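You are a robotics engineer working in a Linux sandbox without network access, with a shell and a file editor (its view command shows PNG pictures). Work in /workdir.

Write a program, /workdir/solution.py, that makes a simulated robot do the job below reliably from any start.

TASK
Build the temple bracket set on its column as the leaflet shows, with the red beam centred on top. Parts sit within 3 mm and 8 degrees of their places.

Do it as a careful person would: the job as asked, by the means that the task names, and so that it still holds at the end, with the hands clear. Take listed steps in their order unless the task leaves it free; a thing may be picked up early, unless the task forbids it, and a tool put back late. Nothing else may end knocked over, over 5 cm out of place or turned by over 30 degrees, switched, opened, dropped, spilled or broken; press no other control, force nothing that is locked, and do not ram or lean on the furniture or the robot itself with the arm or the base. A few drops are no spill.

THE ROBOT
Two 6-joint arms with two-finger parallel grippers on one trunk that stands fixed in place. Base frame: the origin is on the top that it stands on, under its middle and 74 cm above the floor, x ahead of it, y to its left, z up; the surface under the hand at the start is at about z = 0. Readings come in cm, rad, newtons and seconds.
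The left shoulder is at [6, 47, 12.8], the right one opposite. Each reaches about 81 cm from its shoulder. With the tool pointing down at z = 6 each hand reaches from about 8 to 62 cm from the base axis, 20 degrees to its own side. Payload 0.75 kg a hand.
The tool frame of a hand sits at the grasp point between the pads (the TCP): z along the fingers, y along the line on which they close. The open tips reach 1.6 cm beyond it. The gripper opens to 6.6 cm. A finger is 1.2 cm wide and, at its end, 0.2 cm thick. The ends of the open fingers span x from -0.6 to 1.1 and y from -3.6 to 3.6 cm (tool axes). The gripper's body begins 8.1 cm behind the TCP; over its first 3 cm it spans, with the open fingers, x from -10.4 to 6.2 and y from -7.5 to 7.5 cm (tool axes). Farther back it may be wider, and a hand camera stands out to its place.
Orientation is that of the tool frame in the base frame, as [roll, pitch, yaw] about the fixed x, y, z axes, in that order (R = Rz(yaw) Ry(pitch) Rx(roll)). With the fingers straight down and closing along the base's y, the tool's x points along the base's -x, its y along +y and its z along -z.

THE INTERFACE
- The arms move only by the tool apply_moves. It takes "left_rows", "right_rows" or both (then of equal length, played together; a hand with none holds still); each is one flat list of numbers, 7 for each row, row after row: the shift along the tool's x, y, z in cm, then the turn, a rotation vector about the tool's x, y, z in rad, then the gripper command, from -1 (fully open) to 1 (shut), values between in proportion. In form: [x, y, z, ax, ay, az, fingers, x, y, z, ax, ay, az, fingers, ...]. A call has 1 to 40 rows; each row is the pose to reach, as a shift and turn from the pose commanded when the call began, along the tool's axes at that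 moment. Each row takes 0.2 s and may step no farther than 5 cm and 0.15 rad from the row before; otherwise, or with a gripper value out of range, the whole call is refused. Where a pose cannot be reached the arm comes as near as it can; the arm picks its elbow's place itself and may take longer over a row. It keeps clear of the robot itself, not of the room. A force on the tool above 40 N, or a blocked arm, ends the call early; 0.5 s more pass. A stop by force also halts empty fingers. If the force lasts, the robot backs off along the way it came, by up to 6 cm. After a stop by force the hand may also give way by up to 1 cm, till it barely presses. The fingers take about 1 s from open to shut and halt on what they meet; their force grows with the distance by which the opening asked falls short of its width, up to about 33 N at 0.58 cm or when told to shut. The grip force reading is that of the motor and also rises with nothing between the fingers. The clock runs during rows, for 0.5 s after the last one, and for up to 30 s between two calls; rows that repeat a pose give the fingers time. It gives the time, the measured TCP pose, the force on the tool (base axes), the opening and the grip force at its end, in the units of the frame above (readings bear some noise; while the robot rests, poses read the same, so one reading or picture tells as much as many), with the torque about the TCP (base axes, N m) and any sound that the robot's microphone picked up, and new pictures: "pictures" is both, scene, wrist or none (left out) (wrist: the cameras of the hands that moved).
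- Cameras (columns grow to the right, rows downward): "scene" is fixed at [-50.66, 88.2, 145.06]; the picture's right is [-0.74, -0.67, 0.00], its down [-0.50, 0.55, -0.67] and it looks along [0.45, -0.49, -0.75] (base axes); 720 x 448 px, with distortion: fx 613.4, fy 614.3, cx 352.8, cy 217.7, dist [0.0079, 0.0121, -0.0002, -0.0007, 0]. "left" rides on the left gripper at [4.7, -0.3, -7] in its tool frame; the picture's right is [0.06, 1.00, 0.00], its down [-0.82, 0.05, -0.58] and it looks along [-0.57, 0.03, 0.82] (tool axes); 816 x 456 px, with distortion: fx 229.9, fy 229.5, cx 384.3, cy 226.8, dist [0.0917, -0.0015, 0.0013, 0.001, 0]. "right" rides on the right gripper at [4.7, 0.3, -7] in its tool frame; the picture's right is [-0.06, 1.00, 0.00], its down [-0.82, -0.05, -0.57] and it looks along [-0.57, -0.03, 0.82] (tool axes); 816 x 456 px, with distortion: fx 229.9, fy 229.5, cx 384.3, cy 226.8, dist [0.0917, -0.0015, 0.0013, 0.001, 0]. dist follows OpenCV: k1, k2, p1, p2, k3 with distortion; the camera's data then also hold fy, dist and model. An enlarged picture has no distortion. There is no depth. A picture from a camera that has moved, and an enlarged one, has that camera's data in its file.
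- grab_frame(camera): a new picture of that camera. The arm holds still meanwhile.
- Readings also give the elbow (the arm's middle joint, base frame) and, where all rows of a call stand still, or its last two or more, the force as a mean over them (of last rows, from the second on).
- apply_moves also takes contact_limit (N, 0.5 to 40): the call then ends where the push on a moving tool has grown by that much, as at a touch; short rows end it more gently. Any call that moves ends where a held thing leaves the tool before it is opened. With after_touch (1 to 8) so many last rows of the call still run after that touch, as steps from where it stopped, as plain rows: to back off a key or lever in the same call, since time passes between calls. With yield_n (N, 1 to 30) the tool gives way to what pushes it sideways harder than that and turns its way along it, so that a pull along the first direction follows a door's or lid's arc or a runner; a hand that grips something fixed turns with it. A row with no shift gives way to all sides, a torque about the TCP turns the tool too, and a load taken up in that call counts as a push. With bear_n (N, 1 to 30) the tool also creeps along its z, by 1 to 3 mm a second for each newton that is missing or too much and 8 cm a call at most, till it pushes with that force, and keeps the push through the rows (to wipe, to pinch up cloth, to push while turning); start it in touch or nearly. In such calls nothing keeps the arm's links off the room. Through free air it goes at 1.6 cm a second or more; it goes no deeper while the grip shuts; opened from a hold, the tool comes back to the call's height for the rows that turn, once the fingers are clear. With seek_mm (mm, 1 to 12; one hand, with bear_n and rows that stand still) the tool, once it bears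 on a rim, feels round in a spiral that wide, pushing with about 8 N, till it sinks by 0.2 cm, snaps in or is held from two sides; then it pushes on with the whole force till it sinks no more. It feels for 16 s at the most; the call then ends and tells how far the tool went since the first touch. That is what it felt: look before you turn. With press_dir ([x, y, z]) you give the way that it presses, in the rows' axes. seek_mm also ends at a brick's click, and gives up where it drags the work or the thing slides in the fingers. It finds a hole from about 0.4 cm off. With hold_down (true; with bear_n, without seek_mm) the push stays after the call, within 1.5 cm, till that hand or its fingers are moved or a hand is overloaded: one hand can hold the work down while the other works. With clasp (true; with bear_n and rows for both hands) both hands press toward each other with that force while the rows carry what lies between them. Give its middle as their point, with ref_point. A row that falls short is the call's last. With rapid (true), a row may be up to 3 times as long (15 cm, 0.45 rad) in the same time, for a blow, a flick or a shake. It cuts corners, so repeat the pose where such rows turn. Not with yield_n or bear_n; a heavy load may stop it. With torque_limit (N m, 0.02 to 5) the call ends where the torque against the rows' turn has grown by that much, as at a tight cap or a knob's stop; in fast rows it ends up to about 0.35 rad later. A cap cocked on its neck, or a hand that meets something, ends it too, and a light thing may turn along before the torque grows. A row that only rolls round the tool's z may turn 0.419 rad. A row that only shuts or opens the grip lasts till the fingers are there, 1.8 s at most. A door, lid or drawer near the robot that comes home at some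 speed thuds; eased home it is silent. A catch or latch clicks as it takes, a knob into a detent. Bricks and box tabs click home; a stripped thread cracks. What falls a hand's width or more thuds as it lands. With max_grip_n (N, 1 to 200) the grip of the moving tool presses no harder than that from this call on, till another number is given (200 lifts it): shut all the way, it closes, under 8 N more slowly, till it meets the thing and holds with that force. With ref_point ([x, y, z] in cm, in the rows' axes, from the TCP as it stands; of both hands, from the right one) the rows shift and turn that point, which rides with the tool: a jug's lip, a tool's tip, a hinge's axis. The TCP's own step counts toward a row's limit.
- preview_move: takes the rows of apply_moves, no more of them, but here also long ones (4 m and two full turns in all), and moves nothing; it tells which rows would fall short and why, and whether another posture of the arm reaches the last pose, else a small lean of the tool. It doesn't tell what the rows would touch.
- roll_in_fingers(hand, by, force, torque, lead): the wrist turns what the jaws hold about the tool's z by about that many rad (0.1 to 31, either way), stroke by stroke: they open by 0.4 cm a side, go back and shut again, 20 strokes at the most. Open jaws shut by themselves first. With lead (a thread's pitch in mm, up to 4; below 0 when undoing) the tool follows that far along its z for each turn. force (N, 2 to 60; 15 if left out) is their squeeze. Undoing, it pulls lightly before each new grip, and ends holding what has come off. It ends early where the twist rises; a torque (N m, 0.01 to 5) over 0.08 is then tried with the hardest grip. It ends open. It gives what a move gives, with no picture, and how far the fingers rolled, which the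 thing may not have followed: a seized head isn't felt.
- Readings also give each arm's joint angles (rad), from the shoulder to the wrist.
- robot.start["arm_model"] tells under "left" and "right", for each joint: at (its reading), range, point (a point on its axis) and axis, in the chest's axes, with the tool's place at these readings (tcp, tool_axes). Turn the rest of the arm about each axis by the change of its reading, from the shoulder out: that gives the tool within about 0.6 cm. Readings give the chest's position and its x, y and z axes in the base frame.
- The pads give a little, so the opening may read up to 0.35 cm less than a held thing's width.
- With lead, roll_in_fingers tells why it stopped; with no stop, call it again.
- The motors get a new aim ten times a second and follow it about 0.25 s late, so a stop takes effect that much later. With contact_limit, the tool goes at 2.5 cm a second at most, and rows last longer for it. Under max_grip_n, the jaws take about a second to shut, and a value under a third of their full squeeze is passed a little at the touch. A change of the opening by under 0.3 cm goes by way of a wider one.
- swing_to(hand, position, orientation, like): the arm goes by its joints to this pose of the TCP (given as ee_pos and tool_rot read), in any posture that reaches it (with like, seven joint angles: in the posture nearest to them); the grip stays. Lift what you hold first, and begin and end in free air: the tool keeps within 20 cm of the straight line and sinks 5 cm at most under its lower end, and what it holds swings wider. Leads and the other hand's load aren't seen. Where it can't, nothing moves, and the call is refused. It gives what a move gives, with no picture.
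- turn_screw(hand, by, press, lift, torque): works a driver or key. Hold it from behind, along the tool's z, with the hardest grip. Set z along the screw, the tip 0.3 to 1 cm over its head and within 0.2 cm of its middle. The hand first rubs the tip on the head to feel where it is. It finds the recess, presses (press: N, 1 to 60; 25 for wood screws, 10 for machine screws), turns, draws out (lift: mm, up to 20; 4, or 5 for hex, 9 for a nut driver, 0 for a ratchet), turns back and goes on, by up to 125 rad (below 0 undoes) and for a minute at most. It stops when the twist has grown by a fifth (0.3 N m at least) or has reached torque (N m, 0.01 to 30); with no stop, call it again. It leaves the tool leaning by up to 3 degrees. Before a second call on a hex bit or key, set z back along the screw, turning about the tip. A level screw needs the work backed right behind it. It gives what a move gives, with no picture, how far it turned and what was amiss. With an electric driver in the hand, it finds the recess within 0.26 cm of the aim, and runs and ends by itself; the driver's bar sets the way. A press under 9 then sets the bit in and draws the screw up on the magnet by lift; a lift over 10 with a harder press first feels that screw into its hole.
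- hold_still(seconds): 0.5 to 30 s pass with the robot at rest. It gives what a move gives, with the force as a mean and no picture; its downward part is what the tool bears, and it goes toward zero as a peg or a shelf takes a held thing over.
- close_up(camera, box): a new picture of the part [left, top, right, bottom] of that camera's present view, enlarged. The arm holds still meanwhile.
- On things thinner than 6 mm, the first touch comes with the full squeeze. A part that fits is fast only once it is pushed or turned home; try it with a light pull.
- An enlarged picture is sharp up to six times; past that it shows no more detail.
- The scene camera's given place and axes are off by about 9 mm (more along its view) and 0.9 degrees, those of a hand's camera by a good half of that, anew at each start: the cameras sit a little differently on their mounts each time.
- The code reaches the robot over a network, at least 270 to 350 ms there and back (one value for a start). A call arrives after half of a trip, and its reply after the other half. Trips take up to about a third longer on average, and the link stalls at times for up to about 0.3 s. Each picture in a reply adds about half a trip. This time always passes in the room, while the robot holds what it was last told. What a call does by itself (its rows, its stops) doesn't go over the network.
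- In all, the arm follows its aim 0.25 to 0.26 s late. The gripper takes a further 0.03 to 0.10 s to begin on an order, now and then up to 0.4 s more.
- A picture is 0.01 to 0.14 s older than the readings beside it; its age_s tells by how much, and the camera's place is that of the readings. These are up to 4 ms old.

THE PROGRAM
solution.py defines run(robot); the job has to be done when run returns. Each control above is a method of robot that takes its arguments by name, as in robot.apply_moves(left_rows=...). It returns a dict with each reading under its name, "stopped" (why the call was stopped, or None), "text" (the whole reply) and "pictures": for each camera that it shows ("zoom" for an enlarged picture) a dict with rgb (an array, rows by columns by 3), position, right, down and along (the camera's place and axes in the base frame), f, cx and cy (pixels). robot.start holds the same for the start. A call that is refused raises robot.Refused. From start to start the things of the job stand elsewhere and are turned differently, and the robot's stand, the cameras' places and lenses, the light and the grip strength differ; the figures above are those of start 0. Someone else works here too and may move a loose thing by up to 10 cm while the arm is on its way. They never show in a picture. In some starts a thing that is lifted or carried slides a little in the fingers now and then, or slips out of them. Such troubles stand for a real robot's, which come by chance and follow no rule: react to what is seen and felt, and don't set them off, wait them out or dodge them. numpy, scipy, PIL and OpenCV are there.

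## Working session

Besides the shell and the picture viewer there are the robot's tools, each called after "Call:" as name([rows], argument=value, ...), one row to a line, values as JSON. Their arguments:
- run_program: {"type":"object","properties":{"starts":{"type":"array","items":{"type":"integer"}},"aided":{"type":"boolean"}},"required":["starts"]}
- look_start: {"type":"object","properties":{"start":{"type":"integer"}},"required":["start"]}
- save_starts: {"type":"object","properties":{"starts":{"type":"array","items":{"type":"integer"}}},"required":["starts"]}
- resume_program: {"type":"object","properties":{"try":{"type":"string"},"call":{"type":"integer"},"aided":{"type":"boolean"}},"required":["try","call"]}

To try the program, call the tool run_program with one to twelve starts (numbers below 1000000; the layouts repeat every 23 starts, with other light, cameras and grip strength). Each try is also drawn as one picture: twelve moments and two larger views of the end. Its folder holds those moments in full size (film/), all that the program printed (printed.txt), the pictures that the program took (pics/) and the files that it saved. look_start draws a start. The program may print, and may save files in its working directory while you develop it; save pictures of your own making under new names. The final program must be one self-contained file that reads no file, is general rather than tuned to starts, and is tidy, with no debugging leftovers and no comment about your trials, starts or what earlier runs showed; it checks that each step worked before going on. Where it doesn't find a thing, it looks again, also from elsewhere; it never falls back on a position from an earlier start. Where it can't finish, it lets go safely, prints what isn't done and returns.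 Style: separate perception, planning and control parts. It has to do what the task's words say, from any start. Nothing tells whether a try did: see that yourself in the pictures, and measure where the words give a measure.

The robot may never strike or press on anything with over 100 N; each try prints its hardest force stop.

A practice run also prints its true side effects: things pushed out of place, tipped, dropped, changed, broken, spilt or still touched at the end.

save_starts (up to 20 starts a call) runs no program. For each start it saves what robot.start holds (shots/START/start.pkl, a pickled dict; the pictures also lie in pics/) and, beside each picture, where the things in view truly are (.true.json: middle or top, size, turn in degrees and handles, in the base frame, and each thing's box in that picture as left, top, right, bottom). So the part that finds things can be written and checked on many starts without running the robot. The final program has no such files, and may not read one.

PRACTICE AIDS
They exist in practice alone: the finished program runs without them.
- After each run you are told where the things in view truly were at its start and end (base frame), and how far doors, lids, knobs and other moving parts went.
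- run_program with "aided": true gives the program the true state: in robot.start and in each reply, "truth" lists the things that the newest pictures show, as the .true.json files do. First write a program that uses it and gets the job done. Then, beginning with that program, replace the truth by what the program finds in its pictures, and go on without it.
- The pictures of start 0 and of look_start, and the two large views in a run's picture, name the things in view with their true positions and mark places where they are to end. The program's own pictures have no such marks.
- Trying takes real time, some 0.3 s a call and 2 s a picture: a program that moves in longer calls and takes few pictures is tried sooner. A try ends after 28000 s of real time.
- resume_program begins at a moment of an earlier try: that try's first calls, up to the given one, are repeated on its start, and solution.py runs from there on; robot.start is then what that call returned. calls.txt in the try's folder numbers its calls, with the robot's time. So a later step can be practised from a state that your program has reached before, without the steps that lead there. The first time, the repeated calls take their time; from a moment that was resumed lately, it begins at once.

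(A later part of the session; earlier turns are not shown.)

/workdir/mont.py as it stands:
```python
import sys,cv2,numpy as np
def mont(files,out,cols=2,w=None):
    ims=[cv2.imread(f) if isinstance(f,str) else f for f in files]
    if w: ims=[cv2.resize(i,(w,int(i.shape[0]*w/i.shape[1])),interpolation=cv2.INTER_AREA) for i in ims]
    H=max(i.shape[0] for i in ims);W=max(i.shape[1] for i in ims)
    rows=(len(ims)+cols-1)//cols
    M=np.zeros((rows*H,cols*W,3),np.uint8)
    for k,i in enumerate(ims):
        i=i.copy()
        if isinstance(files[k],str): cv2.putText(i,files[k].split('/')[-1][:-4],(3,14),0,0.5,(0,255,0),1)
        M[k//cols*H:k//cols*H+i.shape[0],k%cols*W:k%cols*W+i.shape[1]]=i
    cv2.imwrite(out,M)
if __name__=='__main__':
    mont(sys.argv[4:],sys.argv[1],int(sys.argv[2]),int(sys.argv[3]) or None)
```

```bash
cd /workdir; cat src/h_arm.py src/i_watch.py
```

```text
# ======================================================================
# Control: one arm
# ======================================================================


class Setback(Exception):
    """Something did not go as planned; the job goes on from what is seen then."""


def camera_pose(data):
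    axes = np.array([data["right"], data["down"], data["along"]]).T
    return pose(data["position"], Rotation.from_matrix(axes).as_matrix())


def enlarged(robot, name, camera, box):
    reply = robot.close_up(camera=name, box=[float(edge) for edge in box])
    return Picture(reply["pictures"]["zoom"], camera)


class Arm:
    """Moves one hand. It works in true poses, which pictures keep apart from the read ones.

    Friction holds each joint until its command leads by a certain angle, so commands are given
    that lead, and joints that are to stay are commanded to the middle of that dead band.
    """

    def __init__(self, robot, side):
        self.robot, self.side = robot, side
        self.command = self.reading = self.pose_in(robot.start)
        self.tool = Body(HAND_SHAPE, self.reading)
        lens = robot.start["pictures"][side]
        self.camera = Body(None, inverse(self.reading) @ camera_pose(lens), self.tool)
        self.full_view = Picture(lens, self.camera)
        self.fingers = [Body(shape, parent=self.tool) for shape in FINGERS.values()]
        self.width = FULL_OPENING
        self.slack = np.zeros(6)  # how far each joint's dead band lies off its model
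        self.travelled = 100.0  # since the hand's pose was last seen
        self.errors_seen = []
        self.held = None
        self.take_in(robot.start)

    def pose_in(self, reply):
        """The hand's pose from the joint angles, which are read with less noise than the pose itself."""
        return tool_at(self.side, np.delete(reply[f"{self.side}_joint angles"], 2) * JOINT_SIGNS[self.side])

    def take_in(self, reply):
        error, before = self.error, self.reading
        self.reading = self.pose_in(reply)
        self.tool.local = moved(self.reading, error)
        self.travelled += length(difference(self.reading, before) * (1, 1, 1, 15, 15, 15))
        self.opening = reply[f"{self.side}_opening"]
        for side, finger in zip(FINGERS, self.fingers):
            finger.local = pose((0, side * self.opening / 2, 0))

    @property
    def error(self):
        return difference(self.tool.local, self.reading)

    @property
    def joints(self):
        return joints_for(self.side, self.reading)

    @property
    def doubt(self):
        """The likely error of the hand's pose."""
        return np.repeat([min(0.05 + 0.025 * self.travelled, 0.6), min(0.004 + 0.0015 * self.travelled, 0.03)], 3)

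    def confirm(self):
        """Notes that a picture has just shown where the hand is."""
        self.travelled = 0.0
        self.errors_seen.append((self.reading, self.error))

    def expect_error_at(self, target):
        """Takes on the error last seen in poses like this one."""
        if self.errors_seen:
            poses, errors = zip(*self.errors_seen)
            unlike = np.array([length(difference(target, seen) * (1, 1, 1, 8, 8, 3)) for seen in poses])
            weights = np.exp((unlike.min() - unlike) / 4) * np.linspace(0.1, 1, len(poses))
            self.tool.local = moved(self.reading, np.average(errors, axis=0, weights=weights))

    def reading_for(self, target):
        return moved(target, -self.error)

    def bodies(self):
        return [self.tool, *self.fingers, *link_bodies(self.side, self.joints)]

    def outline_points(self):
        points = [finger_points(max(self.opening, self.width)), HAND_POINTS]
        if self.held:
            points.append(carry(self.held.local, grid(zip(self.held.shape.low, self.held.shape.high), 3.3)))
        return np.concatenate(points)

    def grasp(self):
        return Grasp(inverse(self.held.local), self.opening, 0, True)

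    def holds_sideways(self):
        return abs(self.held.local[1, 2]) > 0.7

    def look(self, top=0.0, bottom=0.66):
        """A picture of a band of the hand camera's view."""
        width, height = self.full_view.size
        half = (bottom - top) * width / 2
        middle = np.clip(self.full_view.centre[0], half, width - half)
        return enlarged(self.robot, self.side, self.camera,
                        [middle - half, top * height, middle + half, bottom * height])

    def lead(self, joints, way):
        """How far the command must lead each joint to move it that way, or to leave it (way 0)."""
        reach = UPPER_ARM * np.sin(joints[1] + BEND) + FOREARM * np.sin(joints[1] + joints[2])
        band = np.array([2.7, max(0.42 * reach, 9), 7, 4.3, 4.7, 3]) / 1000
        return self.slack + band * (way - np.array([0, 1.15, 0.9, 0, 0, 0]))

    def rows(self, commands):
        grip = 1 - 2 * self.width / FULL_OPENING
        return {f"{self.side}_rows": [float(value) for command in commands
                                      for value in (*offset_from(command, self.command), grip)]}

    def refuses(self, target):
        """Whether the robot would keep the hand from a pose, as being too near to its base."""
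        reading = shifted(self.reading_for(target), 0.02 * (SHOULDER[self.side] - target[:3, 3]) * (1, 1, 0))
        if clearance(carry(reading, np.r_[finger_points(FULL_OPENING), HAND_POINTS]), BERTHS).min() > 1:
            return False
        path = densify(np.array([self.joints, joints_for(self.side, reading)]), 0.3)
        return "fall short" in self.robot.preview_move(**self.rows(links(self.side, path)[2]))["text"]

    def conclude(self, reply, command):
        self.command = command
        self.take_in(reply)
        if reply["stopped"]:
            self.command = self.reading
            raise Setback(f"the {self.side} arm was stopped: {reply['stopped']}")

    def send(self, commands):
        for first in range(0, len(commands), 40):
            batch = commands[first:first + 40]
            reply = self.robot.apply_moves(**self.rows(batch))
            self.conclude(reply, batch[-1])
            if "out of reach" in reply["text"]:  # the commanded pose is then unknown
                self.swing(self.joints + self.lead(self.joints, 0))

    def swing(self, joints):
        aim = tool_at(self.side, joints)
        self.conclude(self.robot.swing_to(hand=self.side, position=aim[:3, 3].tolist(),
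                                          orientation=Rotation.from_matrix(aim[:3, :3]).as_euler("xyz").tolist(),
                                          like=np.insert(joints * JOINT_SIGNS[self.side], 2, 0).tolist()), aim)

    def turn_joints(self, turn):
        """A move of a few millimetres. Going by the joints lands far more exactly than rows do."""
        before, way = self.joints, np.sign(turn)
        aim = before + turn + self.lead(before, way)
        try:
            self.swing(aim)
        except self.robot.Refused:
            return self.send(list(links(self.side, densify(np.array([joints_for(self.side, self.command), aim]), 0.03))[2]))
        shortfall = before + turn - self.joints
        followed = ((self.joints - before) * way > 0.002) | (shortfall * way >= 0)
        self.slack += np.clip(0.2 * shortfall * followed, -0.001, 0.001)

    def follow(self, path, pace):
        """Goes along rows of joint angles at the given number of cm a row."""
        aims = [joints_for(self.side, self.command)]
        for start, end in zip(path, path[1:]):
            way = np.clip((end - start) / 0.002, -1, 1)
            aims += [start + self.lead(start, way), end + self.lead(end, way)]
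        commands = [self.command]
        for leg in (aims[:2], aims[1:]):
            poses = links(self.side, densify(np.array(leg), 0.006))[2]
            for here, following in zip(poses, poses[1:]):
                step = difference(following, commands[-1])
                if length(step[:3]) > pace or length(step[3:]) > 0.14:
                    commands.append(here)
            commands.append(poses[-1])
        self.send(commands[1:])

    def slide_to(self, target, pace=1.5):
        """Moves the hand straight to a pose."""
        step = difference(self.reading_for(target), self.reading)
        shares = np.linspace(0, 1, int(length(step[:3]) / 3) + 2)
        path = [joints_for(self.side, moved(self.reading, share * step)) for share in shares]
        if np.abs(np.diff(path, axis=0)).max() > 1.5:
            raise Setback(f"the {self.side} wrist is at its limit")
        self.follow(np.maximum(path, (-4, -4, BEND + 0.12, -4, -4, -4)), pace)

    def travel_to(self, target, obstacles):
        self.expect_error_at(target)
        path = find_path(self, joints_for(self.side, self.reading_for(target)), obstacles + BERTHS)
        if path is None:
            raise Setback(f"no free way for the {self.side} arm")
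        self.follow(path, 4.5)
        if length(target[:3, 3] - self.tool.pose[:3, 3]) > 2.5:
            raise Setback(f"the {self.side} arm fell short")

    def fine_turn(self, target, point, tolerance):
        """The turn of the joints toward a target, judged at a point in the tool's frame. Each joint
        that moves lands a little at random, so only those move that do more good than harm."""
        poses = links(self.side, self.joints + 1e-4 * np.eye(7, 6, -1))[2] @ pose(point)
        slopes = np.array([difference(other, poses[0]) for other in poses[1:]]).T / 1e-4
        scatter = np.c_[np.linalg.pinv(slopes) * np.repeat([0.025, 0.001], 3), 0.0006 * np.eye(6)]
        wanted = difference(target @ pose(point), self.tool.pose @ pose(point)) / tolerance
        options = []
        for chosen in itertools.product((0, 1), repeat=6):
            effect = slopes * chosen / tolerance[:, None]
            turn = np.linalg.solve(effect.T @ effect + 300 * np.eye(6), effect.T @ wanted)
            options.append((((effect @ turn - wanted) ** 2).sum() + 300 * turn @ turn + ((effect @ scatter) ** 2).sum(), turn))
        return min(options, key=lambda option: option[0])[1]

    def nudge(self, target, point, tolerance, tries=1):
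        for _ in range(tries):
            turn = self.fine_turn(target, point, tolerance)
            if turn.any():
                self.turn_joints(turn)

    def shoulder_turn(self, rise):
        return -rise / ((self.tool.pose[:3, 3] - SHOULDER[self.side]) @ rot_z(self.joints[0])[:, 0])

    def heave(self, rise):
        """Lifts or lowers the hand by the shoulder alone, so that it cannot stray sideways."""
        self.turn_joints(self.shoulder_turn(rise) * np.eye(6)[1])

    def heaved(self, frame, rise):
        """Where a frame that rides on the hand gets to by a heave."""
        turn = rot(rot_z(self.joints[0])[:, 1] * self.shoulder_turn(rise))
        return pose(SHOULDER[self.side], turn) @ shifted(frame, -SHOULDER[self.side])

    def set_fingers(self, width):
        self.width = min(width, FULL_OPENING)
        self.send([self.command])


# ======================================================================
# Perception: keeping track of the bench
# ======================================================================

NEEDED = {kind: sum(step.kind is kind for step in STEPS) for kind in KINDS}
BENCH_LOW, BENCH_HIGH = np.array([0.0, -84.0]), np.array([76.0, 42.0])

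# Likely errors along and about a part's own axes.
UNKNOWN_SEAT = np.array([0.25, 0.12, 0.45, 0.04, 0.06, 0.05])
SIDE_VIEW = np.array([0.6, 0.6, 0.3, 0.012, 0.012, 0.05])
TILTED = np.array([0.2, 0.2, 0.2, 0.03, 0.03, 0.02])

# How far a held part is likely to shift about the pads, and how far it may slip, in the tool's axes.
IN_GRIP = np.array([0.06, 0.04, 0.05, 0.012, 0.025, 0.012])
SLIPPED = np.array([0.5, 0.1, 0.4, 0.03, 0.15, 0.04])


def play_of(kind):
    """How far a part can shift once it is built in."""
    if kind is LARGE_BLOCK:
        return np.array([0.03, 0.03, 0.01, 0.006, 0.006, 0.02])
    if kind is SMALL_BLOCK:
        return np.array([0.03, 0.03, 0.015, 0.006, 0.006, 0.04])
    return np.array([0.08, 0.04, 0.015, 0.008, 0.008, 0.012])


class Bench:
    """What stands where, as the cameras show it."""

    def __init__(self, robot, arms):
        self.robot, self.arms = robot, arms
        lens = robot.start["pictures"]["scene"]
        self.scene = Body(None, camera_pose(lens))
        self.scene_view = Picture(lens, self.scene)
        self.loose, self.built, self.room = [], [], []
        self.left_end = 10.0
        self.side_camera = None  # the scene camera, swinging about the column
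        self.side_view = None  # its latest picture

    def fixed(self):
        """What must not be touched. Left of the kit, the bench is taken to be full of other things."""
        self.left_end = max([self.left_end] + [carry(part.pose, part.shape.corners)[:, 1].max() for part in self.loose])
        return [TABLE, MAST, *BASES, Body(CLUTTER, pose((0, self.left_end, 0))), *self.room, *self.built]

    def unbuilt(self):
        return [kind for kind in KINDS if any(step.kind is kind for step in STEPS[len(self.built):])]

    def missing(self):
        present = [part.kind for part in self.loose + self.built + [arm.held for arm in self.arms if arm.held]]
        return [kind for kind in KINDS if present.count(kind) < NEEDED[kind]]

    def scene_picture(self, points, camera=None):
        pixels = np.clip(self.scene_view.project(np.array(points)), 0, self.scene_view.size)
        return enlarged(self.robot, "scene", camera or self.scene, [*pixels.min(0), *pixels.max(0)])

    def robot_bodies(self):
        return [MAST, *BASES, *(body for arm in self.arms for body in arm.bodies())]

    def survey(self):
        """Finds the loose parts anew with the scene camera."""
        found = {}
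        for first in np.linspace(BENCH_LOW[1], BENCH_HIGH[1] - 42, 4):
            picture = self.scene_picture(cuboid((BENCH_LOW[0], BENCH_HIGH[0]), (first, first + 42), [0]))
            low, high = (BENCH_LOW[0], first - 8), (BENCH_HIGH[0], first + 50)
            found |= find_parts(picture, self.unbuilt(), low, high, covers=self.robot_bodies() + self.built)
        for part in distinct(found, 0.65):
            self.adopt(part)

    def adopt(self, part):
        if part.kind in self.missing() and not any(overlap(part, other) for other in self.loose + self.built):
            self.loose.append(part)

    def measure_room(self):
        picture = self.scene_picture(cuboid((20, 75), (-90, 30), [0]))
        outermost = min(carry(part.pose, part.shape.corners)[:, 1].min() for part in self.loose + self.built)
        leaflet = find_leaflet(picture)
        behind = Body(block((0, 30), (-150, 150), (-1, 150)), pose((leaflet.pose[0, 3] + 19.5, 0, 0)))
        self.room = [find_wall(picture, 1, min(outermost - 1.5, SHOULDER["right"][1] - 9), -95, (20, 70)),
                     leaflet, behind]

    def recentre(self, arm):
        """Shifts all that the scene camera has placed so that it agrees with an arm's readings."""
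        shift = -arm.error[:3] * (1, 1, 0)
        for body in [self.scene, arm.tool, *self.loose]:
            body.local = shifted(body.local, shift)
        arm.errors_seen.clear()
        arm.confirm()

    def calibrate(self, arm):
        """Finds where the hand's camera sits, from the outline of the fingers."""
        freedom = {arm.camera: np.array([0.3, 0.3, 0.5, 0.005, 0.005, 0.005])}
        matches = best_fit([arm.look(0.2, 0.75)], arm.fingers, freedom, tries=40, enough=1)
        return all(match.holds(0.75) for match in matches.values())

    def scan(self, arm, centre, radius, reach=2.5, sought=None):
        """Looks for parts around a place with a hand's camera. Those that lie within reach of where
        they were known to be tell where the hand is. A sought part that is not there is given up."""
        picture = arm.look(0, 0.75)
        covers = arm.fingers + self.built
        doubt = np.array([0, 0, 0.6, 0.04, 0.04, 0])
        found = find_parts(picture, self.unbuilt(), centre[:2] - radius, centre[:2] + radius, doubt, covers,
                           [sought] if sought else [])
        known = {part: old for part in found for old in self.loose if part.kind is old.kind and apart(part, old) < reach}
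        parts = distinct({part: sureness + 0.25 * (part in known) for part, sureness in found.items()}, 0.8)
        if parts:
            freedom = {part: in_own_axes(part.pose, SLIDE) for part in parts}
            freedom[arm.tool] = np.array([0.05, 0.05, 0.5, 0.035, 0.035, 0.005])
            matches = best_fit([picture], parts, freedom, covers, tries=4)
            parts = [part for part in parts if matches[part].holds()]
        pairs = {}
        for part, old in sorted(itertools.product(parts, self.loose), key=lambda pair: apart(*pair)):
            if part.kind is old.kind and apart(part, old) < reach and part not in pairs and old not in pairs.values():
                pairs[part] = old
        unmoved = {part: old for part, old in pairs.items() if length(turn_between(part, old)[:2]) < 0.1}
        if unmoved:
            register([arm.tool, *parts], unmoved)
            arm.confirm()
        if sought and sought not in pairs.values():
            self.loose.remove(sought)
        for part, old in pairs.items():
            old.local = nearest_alike(old.kind, part.pose, old.pose)
        for part in parts:
            self.adopt(part)
        return bool(pairs)

    def sight(self, arm, part):
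        """Finds the hand's pose over a part that it is about to take."""
        if part.rides_on(self.built[0]):
            return self.sight_structure(arm, part, play_of(part.kind), UNKNOWN_SEAT)
        others = [other for other in self.loose if other is not part and apart(other, part) < 14]
        picture, covers, before = arm.look(), self.robot_bodies() + self.built, arm.tool.local
        doubt = arm.doubt * (2 if part.parent else 1)
        best_fit([picture], [part], {arm.tool: doubt}, covers, 8)
        if fit([picture], [part], {arm.tool: doubt / 2}, covers + others)[part].holds():
            arm.confirm()
            return True
        arm.tool.local = before
        return False

    def sight_held(self, arm):
        """Finds the held part's pose in the hand."""
        part = arm.held
        play, wide_play = grip_plays(part)
        return settle([arm.look()], [part], {part: play}, {part: (wide_play, [part])}, arm.fingers)[part].holds(0.5)

    def side_picture(self, bodies):
        """A picture of the structure from the scene camera, whose pose is fitted to the bodies."""
        column = self.built[0].pose
        if not self.side_camera:
            self.side_camera = Body(None, self.scene.local)
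            self.side_camera.attach(Body(None, column))
        self.side_view = self.scene_picture(carry(column, round_taper([(9, 0), (13, 21)])), self.side_camera)
        pivot = self.side_camera.parent
        settle([self.side_view], bodies, {pivot: SIDE_VIEW / 6}, {pivot: (SIDE_VIEW, self.built)}, self.robot_bodies())
        return self.side_view

    def tipped_since(self, side_view, held):
        return movement(side_view, self.side_view, self.built[2:], self.robot_bodies() + [held]) > 0.95

    def sight_structure(self, arm, part, play, wide_play):
        """Finds the hand's pose at the structure, and that of a part on or over it, from above and from the side."""
        bodies, pictures = [*self.built, part], [arm.look()]
        freedom = {arm.tool: arm.doubt, **{old: play_of(old.kind) for old in self.built[1:]}, part: play}
        before = {node: node.local for node in freedom}
        matches = settle(pictures, bodies, freedom, {arm.tool: (np.maximum(arm.doubt, TILTED), self.built)}, arm.fingers)
        if not overall([matches[old] for old in self.built]).holds(0.55):
            restore(before)
            return False
        pictures.append(self.side_picture(bodies))
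        freedom |= {self.side_camera.parent: SIDE_VIEW / 6, arm.tool: np.minimum(arm.doubt, TILTED / 3)}
        matches = settle(pictures, bodies, freedom, {part: (wide_play, [part])}, self.robot_bodies())
        arm.confirm()
        return matches[part].holds(0.5)

    def find_structure(self):
        """Finds the structure with the scene camera, in case it has been moved."""
        column, covers = self.built[0], self.robot_bodies()
        picture, before = self.scene_picture(carry(column.pose, round_taper([(19, 0), (22, 20)]))), column.local
        matches = settle([picture], self.built, {column: 2 * SLIDE}, {}, covers)
        for _ in range(150):
            if overall(matches.values()).holds(0.7, 40):
                break
            column.local = before @ upright(*RANDOM.uniform(-11, 11, 2), 0, RANDOM.normal(0, 0.3))
            fit([picture], self.built, {column: 4 * SLIDE}, covers)
            matches = fit([picture], self.built, {column: SLIDE}, covers)
        if not overall(matches.values()).holds(0.7, 40) or length(difference(column.local, before) * (1, 1, 1, 8, 8, 8)) < 1:
            column.local = before
        else:
            self.side_camera = None


def grip_plays(part):
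    """How far a held part is likely to have shifted, and how far it may have slipped."""
    lengthwise = np.array([0.2 * (part.kind is BEAM), 0, 0, 0, 0, 0])  # its ends are out of sight when it is taken
    return in_own_axes(part.local, IN_GRIP) + lengthwise, in_own_axes(part.local, SLIPPED)


def apart(first, second):
    return length((first.middle - second.middle)[:2])


def turn_between(first, second):
    return difference(second.pose, nearest_alike(first.kind, first.pose, second.pose))[3:]


def register(bodies, pairs):
    """Turns and shifts bodies together so that the new poses in the pairs agree with the old ones."""
    turns = np.array([turn_between(new, old)[2] for new, old in pairs.items()])
    turns = turns[np.abs(turns) < 0.15]
    change = upright(0, 0, 0, np.median(turns) if turns.size else 0)
    change[:2, 3] = np.median([old.middle - carry(change, new.middle) for new, old in pairs.items()], axis=0)[:2]
    for body in bodies:
        body.local = change @ body.local
```

```bash
cd /workdir; cat src/j_build.py
```

```text
# ======================================================================
# Control: the job
# ======================================================================

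REST = {"left": pose((34, 44, 26), DOWN), "right": pose((32, -42, 27), DOWN)}
LOOKOUTS = {"left": [(20, 26), (42, 26), (45, 12), (22, 8)],
            "right": [(20, -12), (42, -14), (24, -30), (45, -32), (45, -46), (28, -46)]}

MOST_ACTIONS, MOST_SETBACKS = 36, 10  # for one step


def outlook(side, x, y, height):
    """A pose that looks down on a place, leaning outward as far as the reach demands."""
    heading = np.arctan2(y - SHOULDER[side][1], x - SHOULDER[side][0])
    for lean in np.arange(0, 1.0, 0.1):
        tool = pose((x, y, 0), rot_z(heading) @ rot_y(-lean) @ DOWN) @ pose((0, 0, -height / np.cos(lean)))
        if stretch(side, tool) < 57:
            break
    return tool


def within_reach(arm, tool):
    """The pose, drawn in toward the shoulder if the arm cannot stretch so far."""
    inward = (SHOULDER[arm.side] - tool[:3, 3]) * (1, 1, 0)
    for _ in range(60):
        tool = shifted(tool, 0.3 * inward / length(inward) * (stretch(arm.side, arm.reading_for(tool)) > 59.7))
    return tool


class Joining:
    """Guides a held part into its seat by sight.

    Wood grips wood so well that a part moved sideways under load drags the others over.
    So a part that stands on something is lifted, lined up anew and lowered again.
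    """

    # Offsets from its course at which the part is tried in turn.
    probes = [(0, 0)] * 3 + [(0.15, 0), (-0.15, 0), (0, 0.12), (0, -0.12), (0.3, 0), (-0.3, 0)]

    def __init__(self, bench, arm, step, choice):
        self.bench, self.arm, self.step, self.choice = bench, arm, step, choice
        self.part = arm.held
        self.span = np.clip(self.part.shape.high[0], 2.5, 6)
        self.tolerance = np.r_[0.02, 0.02, 0.06, np.array([0.06, 0.06, 0.025]) / self.span]
        self.truing = False

    def seat(self):
        built = self.bench.built
        frame = built[0].pose @ self.step.place if self.truing else seat_of(self.step, built)
        return alike_poses(self.step.kind, frame)[self.choice]

    def offset(self):
        return offset_from(self.part.pose, self.seat())

    def height(self):
        return self.offset()[2]

    def course(self, height):
        """The part's pose over its seat on the way in."""
        return pose(height * UP)

    def above(self, height, probe=(0, 0)):
        return self.seat() @ shifted(self.course(height), (*probe, 0)) @ inverse(self.part.local)

    def miss(self, level, probe):
        """How far off its course the part would get to a level if the shoulder lowered it now."""
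        offset = offset_from(self.arm.heaved(self.part.pose, level - self.height()), self.seat())
        return np.abs(offset[:2] - self.course(level)[:2, 3] - probe) + (0, self.span * abs(offset[5]) / 3)

    def observe(self):
        if not self.bench.sight_structure(self.arm, self.part, *grip_plays(self.part)):
            self.bench.find_structure()
            raise Setback(f"the {self.part.kind.name} and its seat do not show clearly")

    def nudge(self, target, tries=1):
        self.arm.nudge(target, self.part.local[:3, 3], self.tolerance, tries)
        self.observe()

    def line_up(self, level, probe):
        for allowed in np.arange(0.05, 0.13, 0.012):
            self.nudge(self.arm.heaved(self.above(level, probe), 0.35), 4)
            if self.miss(level, probe).max() < allowed and self.height() > level + 0.1:
                break

    def heave_to(self, height):
        way = np.sign(height - self.height())
        for _ in range(3):
            if way * (height - self.height()) > 0.07:
                self.arm.heave(height - self.height())
        self.observe()

    def dips_past(self, level):
        """Lowers the part past a level. If it stands on something there, it is lifted off again."""
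        untouched = self.bench.side_view
        self.heave_to(level - 0.42)
        on_peg = self.part.kind is SMALL_BLOCK and self.bench.tipped_since(untouched, self.part)
        if self.height() < level - 0.2 and not on_peg:
            return True
        self.heave_to(level + 0.4)
        return False

    def get_past(self, level):
        for probe in self.probes:
            self.line_up(level, probe)
            if self.dips_past(level):
                return
        raise Setback(f"the {self.part.kind.name} does not go in")

    def engage(self):
        self.get_past(self.step.entry)

    def lower(self):
        """Goes down until the part is home or stands on something."""
        before = np.inf
        while 0.28 < self.height() < before - 0.15:
            before = self.height()
            self.nudge(self.above(max(before - 0.55, 0.1)))
        return self.height() < 0.45

    def true_up(self):
        """Brings a seated long part into line with the column; the parts below follow within their play."""
        self.truing = True
        for allowed in np.arange(0.08, 0.15, 0.012):
            along, aside, _, _, _, turn = np.abs(self.offset())
            if max(1.3 * along, aside + 0.7 * self.part.shape.high[0] * turn) > allowed or self.height() > 0.35:
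                self.nudge(self.above(0.15))

    def join(self):
        self.observe()
        self.arm.slide_to(self.above(self.step.entry + 1.1))
        self.observe()
        self.engage()
        for _ in range(4):
            if self.lower():
                return self.true_up() if self.part.kind.material != WOOD else None
            self.get_past(self.height() + 0.05)
        raise Setback(f"the {self.part.kind.name} does not go home")


class Lapping(Joining):
    """Joins a black arm to a reddish one. Their notches fit too closely to meet by sight alone.

    So the black arm first enters the notch below with its full section, which lines the two up.
    Tilted a little, it then slides along until the lower cheek of its own notch catches.
    """

    def __init__(self, *arguments):
        super().__init__(*arguments)
        self.toward_hand = np.sign(carry(inverse(self.part.local), PAD)[0])
        self.notch = np.zeros(2)  # where the reddish arm's notch lies while nothing drags at it

    def course(self, height):
        along = self.toward_hand * np.interp(height, (0.4, 0.95, 1.0, 2.3), (0, -0.06, 0.22, 0.43))
        drift = self.notch * (ramp(height, 0.4, 0.9), ramp(height, 1.8, 2.3))
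        return pose((along + drift[0], drift[1], height), rot_y(0.12 * self.toward_hand * ramp(height, 0.3, 1.0)))

    def miss(self, level, probe):
        return super().miss(level, probe) * (0.5 if level > 2 else 1, 1)

    def observe(self):
        super().observe()
        if self.height() > 1.4:
            self.notch = np.clip(offset_from(self.bench.built[-1].pose, self.seat())[:2], (-0.12, -0.5), (0.12, 0.5))

    def hover(self, height):
        self.nudge(self.above(height + 0.3), 2)
        for allowed in (0.05, 0.06, 0.08):
            for _ in range(6):
                if abs(height - self.height()) > 0.04:
                    self.arm.heave(0.8 * (height - self.height()))
            self.observe()
            if abs(height - self.height()) < allowed:
                break

    def slide_to_cheek(self):
        shift = self.notch[0] - 0.15 * self.toward_hand - self.offset()[0]
        self.arm.nudge(shifted(self.arm.tool.pose, shift * self.seat()[:3, 0]), self.part.local[:3, 3],
                       np.array([0.04, 0.04, 0.02, 0.03, 0.03, 0.015]), 3)

    def engage(self):
        for higher in (0, 0, 0.1, -0.1, 0.05, -0.05, 0.18, -0.18):
            self.get_past(ARM_HEIGHT - 0.1)
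            self.hover(ARM_HEIGHT / 2 + higher)
            self.slide_to_cheek()
            if self.dips_past(ARM_HEIGHT / 2 - 0.1):
                return
            self.heave_to(ARM_HEIGHT + 0.2)
        raise Setback(f"the {self.part.kind.name} does not go in")


class Builder:
    def __init__(self, robot):
        self.troubles = (Setback, robot.Refused)
        self.arms = [Arm(robot, side) for side in SIDES]
        self.bench = Bench(robot, self.arms)
        self.unsettled = None  # a part left on the structure that is not known to be in its place
        self.move = None  # by which the held part was taken

    # ---- getting about

    def obstacles(self, arm):
        other = next(other for other in self.arms if other is not arm)
        return self.bench.fixed() + self.bench.loose + other.bodies() + [*filter(None, (other.held, self.unsettled))]

    def park(self, *arms):
        for arm in arms:
            if length(difference(arm.tool.pose, REST[arm.side]) * (1, 1, 1, 10, 10, 10)) > 4:
                arm.travel_to(REST[arm.side], self.obstacles(arm))

    def go(self, arm, target):
        self.park(*(other for other in self.arms if other is not arm and not other.held))
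        arm.expect_error_at(target)
        arm.travel_to(within_reach(arm, target), self.obstacles(arm))

    def withdraw(self, arm, rise):
        raised, back = way_out(arm.tool.pose, rise)
        arm.slide_to(within_reach(arm, raised))
        if not arm.held:
            arm.width = FULL_OPENING
        arm.slide_to(within_reach(arm, back), 3)

    def nearest_arm(self, point):
        return min(self.arms, key=lambda arm: length(point[:2] - SHOULDER[arm.side][:2]))

    def holder(self):
        return next((arm for arm in self.arms if arm.held), None)

    # ---- finding things

    def begin(self):
        """Finds the cameras, the room and the parts."""
        bench = self.bench
        for arm in self.arms:
            self.park(arm)
            if not bench.calibrate(arm):
                raise Setback(f"the {arm.side} camera does not show the fingers clearly")
        bench.survey()
        bench.measure_room()
        for column in [part for part in bench.loose if part.kind is COLUMN]:
            arm = self.nearest_arm(column.middle)
            self.go(arm, outlook(arm.side, *column.middle[:2], 19))
            if bench.scan(arm, column.middle, 20, 7):
                bench.recentre(arm)
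                bench.measure_room()
        self.search()
        bench.built = [part for part in bench.loose if part.kind is COLUMN]
        bench.loose.remove(*bench.built)

    def search(self):
        """Looks for missing parts with the hands' cameras."""
        for arm in self.arms:
            for x, y in LOOKOUTS[arm.side]:
                if self.bench.missing():
                    near_structure = any(length(part.middle[:2] - (x, y)) < 18 for part in self.bench.built[1:])
                    self.go(arm, outlook(arm.side, x, y, 26 if near_structure else 20))
                    self.bench.scan(arm, np.array([x, y]), 22)
        for kind in self.bench.missing():
            raise Setback(f"a {kind.name} is not to be seen")

    def look_around(self):
        self.park(*self.arms)
        self.bench.survey()
        self.search()

    # ---- handling parts

    def planner(self, step):
        return Planner(self.arms, self.bench.fixed(), self.bench.loose, step, seat_of(step, self.bench.built))

    def take(self, move):
        arm, part, giver = move.arm, move.part, self.holder()
        if move.cost >= HOPELESS:
            raise Setback(f"the {part.kind.name} cannot be taken")
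        planned = part.pose
        arm.width = FULL_OPENING
        self.go(arm, way_out(planned @ move.tool, 2.6)[1])
        if part.parent:
            self.require_sight(arm, part)
        else:
            self.bench.scan(arm, planned[:3, 3], 18, sought=part)
            if part not in self.bench.loose or length(difference(part.pose, planned) * (1, 1, 1, 8, 8, 8)) > 2:
                raise Setback(f"the {part.kind.name} is not where it was")
        self.straddle(move)
        self.close_on(move)
        if giver:
            giver.held = None
            giver.set_fingers(FULL_OPENING)
        self.withdraw(giver or arm, 2.6)

    def require_sight(self, arm, part):
        if not self.bench.sight(arm, part):
            raise Setback(f"the {part.kind.name} does not show under the hand")

    def straddle(self, move):
        """Brings the open fingers around the part, by sight."""
        arm, part = move.arm, move.part
        arm.width = min(move.grasp.width + 1.5, FULL_OPENING)
        arm.slide_to(way_out(part.pose @ move.tool, 2.6)[0], 2.5)
        self.require_sight(arm, part)
        arm.slide_to(way_out(part.pose @ move.tool, 0.15)[0])
        for _ in range(4):
            self.require_sight(arm, part)
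            miss = np.abs(carry(part.pose @ move.tool, PAD) - carry(arm.tool.pose, PAD)).max()
            if 0.1 < miss < 1.5:
                arm.nudge(part.pose @ move.tool, PAD, np.array([0.04, 0.04, 0.06, 0.02, 0.02, 0.015]), 2)
            if miss < 0.3:
                return
        raise Setback(f"the hand does not get around the {part.kind.name}")

    def close_on(self, move):
        arm, part = move.arm, move.part
        seen = inverse(arm.tool.pose) @ part.pose
        arm.set_fingers(0)
        if abs(arm.opening - move.grasp.width + 0.05) > 0.35:
            arm.set_fingers(move.grasp.width + 1.5)
            raise Setback(f"the fingers did not close squarely on the {part.kind.name}")
        slip = difference(seen @ move.tool @ pose(PAD), pose(PAD)) * (1, 0, 1, 0, 1, 0)
        if part in self.bench.loose:
            self.bench.loose.remove(part)
        part.attach(arm.tool)
        part.expected = part.local = moved(pose(PAD), slip) @ pose(-PAD) @ inverse(move.grasp.tool)
        arm.held, self.unsettled, self.move = part, None, move

    def require_held(self, arm):
        if not self.bench.sight_held(arm):
            raise Setback(f"the {arm.held.kind.name} does not show in the hand")

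    def let_go(self, arm):
        part, arm.held = arm.held, None
        part.attach(None)
        arm.set_fingers(arm.opening + 0.9)
        return part

    def best_alike(self, arm, frame, obstacles):
        """Which of the alike poses at a place the held part is best brought to."""
        arm.expect_error_at(frame @ inverse(arm.held.local))
        costs = place_costs(arm, arm.held.kind, frame, [arm.grasp()], obstacles, 2)
        return costs.argmin()

    def set_down(self, arm, spot):
        part = arm.held
        if spot is None:
            raise Setback(f"there is no place to set the {part.kind.name} down")
        spot = alike_poses(part.kind, spot)[self.best_alike(arm, spot, self.bench.fixed() + self.bench.loose)]
        self.go(arm, shifted(spot, 5.5 * UP) @ inverse(part.local))
        self.bench.sight_held(arm)
        arm.slide_to(shifted(spot, 1.2 * UP) @ inverse(part.local), 2)
        arm.slide_to(shifted(spot, -0.4 * UP) @ inverse(part.local), 0.6)
        self.let_go(arm)
        part.local = spot if fallen(spot) else upright(*part.pose[:2, 3], 0, yaw_of(part.pose))
        self.bench.loose.append(part)
        self.withdraw(arm, 2.6)
        if tilt_of(spot) > 0.05:
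            self.bench.scan(arm, part.middle, 12, sought=part)

    def hand_over(self, giver, step):
        """Rights a long part by passing it to the other hand."""
        frame, move = self.planner(step).handover(giver)
        if move.cost < HOPELESS:
            self.go(giver, frame @ inverse(giver.held.local))
            self.require_held(giver)
        self.take(move)

    # ---- building

    def insert(self, arm, step):
        bench = self.bench
        choice = self.best_alike(arm, seat_of(step, bench.built), bench.fixed())
        joining = (Lapping if step.kind.material == BLACK else Joining)(bench, arm, step, choice)
        self.go(arm, joining.above(step.entry + 3.2))
        joining.join()
        offset = joining.offset()
        part = self.unsettled = self.let_go(arm)
        part.local = joining.seat() @ upright(*offset[:2], 0, offset[5])
        part.attach(bench.built[step.base])
        self.withdraw(arm, 2)
        self.inspect(arm, step)

    def inspect(self, arm, step):
        """Checks that the part just left on the structure sits in its place."""
        part, bench = self.unsettled, self.bench
        if not bench.sight_structure(arm, part, 2 * play_of(part.kind), UNKNOWN_SEAT):
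            self.unsettled = None
            raise Setback(f"the {part.kind.name} does not show on the structure")
        seat = seat_of(step, bench.built)
        offset = offset_from(nearest_alike(part.kind, part.pose, seat), seat)
        if (np.abs(offset) > (0.2, 0.2, 0.25, 0.08, 0.08, 0.12)).any():
            raise Setback(f"the {part.kind.name} does not sit right")
        part.expected = part.local = inverse(part.parent.pose) @ seat @ upright(*offset[:2], 0, offset[5])
        bench.built.append(part)
        self.unsettled = None

    def advance(self, step, setbacks):
        """Does the next thing that the step needs."""
        bench, arm = self.bench, self.holder()
        if step.kind is COLUMN:
            self.begin()
        elif arm:
            self.move.uses += 1
            if self.move.uses == 1 and self.move.spot is not None:
                self.set_down(arm, self.move.spot)
            elif self.move.uses <= 2 and self.move.spot is None and self.move.grasp.builds:
                self.insert(arm, step)
            elif self.move.uses <= 3 and arm.holds_sideways():
                self.hand_over(arm, step)
            else:
                self.set_down(arm, self.planner(step).spot_for_held(arm))
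        elif bench.missing() and not self.unsettled:
            self.look_around()
        else:
            parts = [self.unsettled] if self.unsettled else [part for part in bench.loose if part.kind is step.kind]
            self.take(self.planner(step).plan(parts, 1.5 * max(setbacks - 1, 0)))

    def get_clear(self):
        """After a setback: notes a part that has slipped out, and backs the hands off whatever they are near."""
        for arm in sorted(self.arms, key=lambda arm: arm.held is not None):
            if arm.held:
                arm.set_fingers(0)
                if arm.opening < min(self.move.grasp.width - 0.6, 2):
                    arm.held = None
            if clearance(carry(arm.tool.pose, arm.outline_points()), self.obstacles(arm)).min() < 1.5:
                self.withdraw(arm, 3)
            if not arm.held:
                arm.width = FULL_OPENING

    def attempt(self, action, *arguments):
        try:
            action(*arguments)
        except self.troubles as trouble:
            print(f"Setback: {trouble}")
            return False
        return True

    def build(self):
        for number, step in enumerate(STEPS):
            setbacks = 0
            for _ in range(MOST_ACTIONS):
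                if len(self.bench.built) == number and setbacks < MOST_SETBACKS:
                    if not self.attempt(self.advance, step, setbacks):
                        setbacks += 1
                        self.attempt(self.get_clear)
            if len(self.bench.built) == number:
                print("Not done: " + ", ".join(later.kind.name for later in STEPS[number:]))
                if arm := self.holder():
                    self.attempt(self.set_down, arm, self.planner(step).spot_for_held(arm))
                break
        for arm in self.arms:
            self.attempt(self.park, arm)


def run(robot):
    Builder(robot).build()
```

```bash
cd /workdir; cat devlayer.py dev.py; cat exp/blocked.py; ls exp
```

```text
# ---------------- dev layer (never in the final program) ----------------
import pickle, time, traceback, io, os
_L=open('log.txt','w');_S={'t':0,'n':0,'fits':[],'calls':0,'pics':[],'B':None}
def _log(*a): _L.write('%6.1f c%d '%(_S['t'],_S['calls'])+' '.join(map(str,a))+'\n');_L.flush()
def _v(v): return '['+' '.join('%.2f'%x for x in v[:3])+'|'+' '.join('%.1f'%np.degrees(x) for x in v[3:])+']'
def _nm(b): return ''.join(w[0] for w in b.kind.name.split()) if hasattr(b,'kind') else 'x'
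_SH={id(o):(n,) for n,o in list(globals().items()) if isinstance(o,(Shape,Kind)) or (isinstance(o,type) and o.__module__==Body.__module__)}
_SH.update({id(k.shape):('KINDS',i) for i,k in enumerate(KINDS)});_SH.update({id(v):('FINGERS',k) for k,v in FINGERS.items()})
class _P(pickle.Pickler):
    def persistent_id(s,o):
        if id(o) in _SH: return _SH[id(o)]
        if isinstance(o,np.ndarray) and o.size>100000: return ('rgb',)
        if isinstance(o,_Robot): return ('robot',)
def _dump(o):
    b=io.BytesIO();_P(b).dump(o);return b.getvalue()
class _Robot:
    def __init__(s,r): s.r=r;s.start=r.start;s.Refused=r.Refused
    def __getattr__(s,n):
        def f(**k):
            try: r=getattr(s.r,n)(**k)
            except s.Refused as e: _log('REFUSED',n,e);raise
            if 'out of reach' in r['text'] and n!='preview_move': _log('ANCHOR')
            _S['calls']+=1;_S['t']=r.get('t',_S['t'])
            if r.get('stopped') or 'ound' in r['text']: _log('REPLY',r.get('stopped'),[l for l in r['text'].split('\n') if 'ound' in l])
            if r.get('truth'): _S['truth']=r['truth']
            return r
        return f
def _wrap(owner,name,after=None,before=None):
    f=owner[name] if isinstance(owner,dict) else getattr(owner,name)
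    def g(*a,**k):
        if before: before(*a,**k)
        r=f(*a,**k)
        if after: after(r,*a,**k)
        return r
    owner.__setitem__(name,g) if isinstance(owner,dict) else setattr(owner,name,g)
def _pic(r,robot,name,*a): r.number=_S['n'];r.name=name;_S['n']+=1
_wrap(globals(),'enlarged',_pic)
def _bf0(*a,**k): _S['pre']=_dump((a,k));_S['t0']=time.process_time()
def _bf1(r,*a,**k):
    _log(' fit%d'%len(_S['fits']),'p',*[p.number for p in a[0]],' '.join('%s %d:%.2f'%(_nm(b),m.samples,m.border) for b,m in r.items() if m.samples or b is a[1][-1]),'%.1fs'%(time.process_time()-_S['t0']))
    _S['fits'].append((_S['pre'],_dump((a,k))))
_wrap(globals(),'best_fit',_bf1,_bf0)
def _fp(r,*a,**k):
    _log(' find%d'%len(_S['pics']),'p',a[0].number,'; '.join('%s %.2f (%.1f %.1f %.0f t%.0f)'%(_nm(p),s,*p.pose[:2,3],np.degrees(yaw_of(p.pose)),np.degrees(tilt_of(p.pose))) for p in distinct(r,.55) for s in [r[p]]));_S['pics'].append(_dump((a,k,r)))
_wrap(globals(),'find_parts',_fp)
def _ss(r,s,arm,part,*a,**k):
    st=STEPS[min(len(s.built),len(STEPS)-1)];seat=seat_of(st,s.built)
    o=min((offset_from(part.pose,f) for f in alike_poses(part.kind,seat)),key=lambda o:abs(o[5]))
    _log('   off',_v(o),'err',_v(arm.error),*(('slip',_v(difference(part.local,part.expected))) if arm.held else ()))
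_wrap(Bench,'sight_structure',_ss)
_wrap(Bench,'sight',lambda r,s,arm,part:_log('   sight',r,'tool',_v(offset_from(arm.tool.pose,part.pose@_S['move'].tool)),'err',_v(arm.error)))
_wrap(Bench,'measure_room',lambda r,s:_log('room',[b.pose[:2,3].round(1).tolist() for b in s.room[:3]],len(s.room)))
def _tk(s,m):
    _S['move']=m;g=m.grasp.tool
    _log('TAKE',m.arm.side,_nm(m.part),m.part.pose[:3,3].round(1),'cost %.1f lean %.0f roll %.0f at'%(m.cost,np.degrees(np.arcsin(g[2,0])),np.degrees(length(difference(m.tool,g)[3:]))),carry(g,PAD).round(1),'spot',None if m.spot is None else m.spot[:2,3])
_wrap(Builder,'take',lambda r,s,m:_log('  opening',m.arm.opening),_tk)
_wrap(Builder,'insert',None,lambda s,arm,step,*a:_log('INSERT',STEPS.index(step),arm.side))
_wrap(Builder,'set_down',None,lambda s,arm,*a:_log('SETDOWN',arm.side))
_wrap(Builder,'inspect',lambda r,s,arm,step:_log('INSPECT',STEPS.index(step),True,_v(offset_from(s.bench.built[-1].pose,s.bench.built[0].pose@step.place))))
_wrap(Joining,'line_up',None,lambda s,l,p:_log('LINEUP %.2f'%l,p))
_wrap(Builder,'hand_over',None,lambda s,arm,*a:_log('HANDOVER',arm.side))
_wrap(Joining,'dips_past',lambda r,s,l:_log('DIP %.2f'%l,r))
_wrap(Lapping,'slide_to_cheek',lambda r,s:_log('SLID',_v(s.offset())))
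_wrap(Builder,'advance',None,lambda s,*a:_S.setdefault('states',{}).__setitem__(_S['calls'],_dump(s)))
_wrap(Arm,'turn_joints',lambda r,s,t:_S.setdefault('moves',[]).append(dict(c=_S['calls'],side=s.side,before=_S['jb'],after=s.joints,cmd=joints_for(s.side,s.command),turn=t,way=np.sign(t),slack=s.slack.copy(),held=_nm(s.held))),lambda s,t:_S.__setitem__('jb',s.joints))
_wrap(Bench,'sight_structure',None,lambda s,*a:_S.setdefault('sights',[]).append((_S['calls'],_S['n'],_dump((s,a)))))
_wrap(Arm,'confirm',lambda r,s:_S.setdefault('seen',[]).append(dict(c=_S['calls'],side=s.side,joints=s.joints,err=s.error,held=bool(s.held))))
_wrap(Setback,'__init__',None,lambda s,*a:_log('SETBACK',*a))
_run=run
def run(robot):
    try: _run(_Robot(robot))
    except Exception: _log(traceback.format_exc());print(traceback.format_exc()[-900:])
    finally:
        _log('END cpu %.0f'%time.process_time());pickle.dump({k:_S.get(k) for k in('fits','pics','states','moves','seen','sights')},open('dev.pkl','wb'))
"""dev helpers: loads the production sources"""
import glob,json,pickle,time,sys,os
for _f in sorted(glob.glob('/workdir/src/*.py')): exec(compile(open(_f).read(),_f,'exec'))
from mont import mont
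from plot_layouts import load
np.set_printoptions(precision=2,suppress=True,linewidth=170)
NAMES={'stone-footed column':COLUMN,'large bearing block':LARGE_BLOCK,'small bearing block':SMALL_BLOCK,'short reddish arm':SHORT_REDDISH,'short black arm':SHORT_BLACK,'long reddish arm':LONG_REDDISH,'long black arm':LONG_BLACK,'eave beam':BEAM}
def true_parts(s): return [Part(NAMES[t['name']],upright(*t['centre'][:2],0,np.radians(t['yaw']))) for t in load(s%23) if t['name'] in NAMES]
def campose(p): return pose(p['position'],Rotation.from_matrix(np.array([p['right'],p['down'],p['along']]).T).as_matrix())
def loaddata(f):
    d=json.load(open(f[:-3]+'json'));d['rgb']=cv2.imread(f)[...,::-1];return d
def loadpic(f):
    d=loaddata(f);return Picture(d,Body(None,campose(d)))
def draw(pic,bodies,covers=(),k=1,spacing=4,gamma=.75):
    im=np.ascontiguousarray((255*(pic.rgb[...,::-1]/255.)**gamma).astype(np.uint8))
    im=cv2.resize(im,None,fx=k,fy=k,interpolation=cv2.INTER_CUBIC)
    if bodies:
        o=Outline(pic,bodies,spacing,covers);off,w=o.candidates(5);ok=(w*(abs(off)<1.5)).max(1)>.15
        for p,c,g in zip((o.pixels+.5)*k-.5,o.contrast,ok): cv2.circle(im,(int(p[0]*16),int(p[1]*16)),13,((0,255,0) if c else (255,160,0)) if g else ((255,0,255) if c else (200,0,0)),-1,cv2.LINE_AA,4)
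    return im
import io
class _U(pickle.Unpickler):
    def persistent_load(s,p):
        if p[0] in('rgb','robot'): return None
        o=globals()[p[0]]
        return o if len(p)==1 else (o[p[1]].shape if p[0]=='KINDS' else o[p[1]])
    def find_class(s,m,n): return globals()[n] if n in globals() and not m.startswith(('numpy','scipy','builtins')) else super().find_class(m,n)
class Run:
    def __init__(s,name):
        s.dir=glob.glob(f'/workdir/runs/{name}')[0];s.D=pickle.load(open(s.dir+'/dev.pkl','rb'))
        s.files=sorted(glob.glob(s.dir+'/pics/*zoom.png'),key=lambda f:int(os.path.basename(f).split('_')[0]))
    def fill(s,p): p.rgb=cv2.imread(s.files[p.number])[...,::-1].astype(np.float32);return p
    def fit(s,i,post=1):
        a,k=_U(io.BytesIO(s.D['fits'][i][post])).load();[s.fill(p) for p in a[0]];return a,k
    def find(s,i):
        a,k,r=_U(io.BytesIO(s.D['pics'][i])).load();s.fill(a[0]);return a,k,r
    def state(s,c): return _U(io.BytesIO(s.D['states'][c])).load()
class Refused(Exception): pass
class Replay:
    """robot that hands out the logged pictures"""
    Refused=Refused
    def __init__(s,run,n): s.run,s.n=run,n
    def close_up(s,camera,box):
        s.n+=1;return {'pictures':{'zoom':loaddata(s.run.files[s.n-1])}}
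def sight(R,i):
    c,n,b=R.D['sights'][i];bench,a=_U(io.BytesIO(b)).load();bench.robot=Replay(R,n);return c,n,bench,a
def events(R):
    """log lines with the index of the last sight before them"""
    k=-1;out=[]
    for l in open(R.dir+'/log.txt'):
        if '   off [' in l: k+=1
        elif any(w in l for w in('LINEUP','DELIB','DIP','INSERT','INSPECT')): out.append((k,l.split(None,2)[2].strip()))
    return out
def blocked_cases(R):
    E=events(R)
    for i,(k,l) in enumerate(E):
        if l.startswith('DELIB'):
            j=E[i+2][0];yield 'blocked',j-2,j-1
            j=E[i+3][0];yield 'in',j-1,j

_eng=Joining.engage
def _engage(s):
    if s.part.kind is SMALL_BLOCK:
        p=[(.3,0),(-.3,0),(0,.3)][len(s.bench.built)%3];_log('DELIBERATE',p)
        s.line_up(.6,p);s.heave_to(.18);s.heave_to(1.0)
    _eng(s)
Joining.engage=_engage
base.py
blocked.py
e1.py
e10.py
e2.py
e3.py
e4.py
e5.py
e6.py
e7.py
e8.py
e9.py
prev.py
short.py
stop3.py
```

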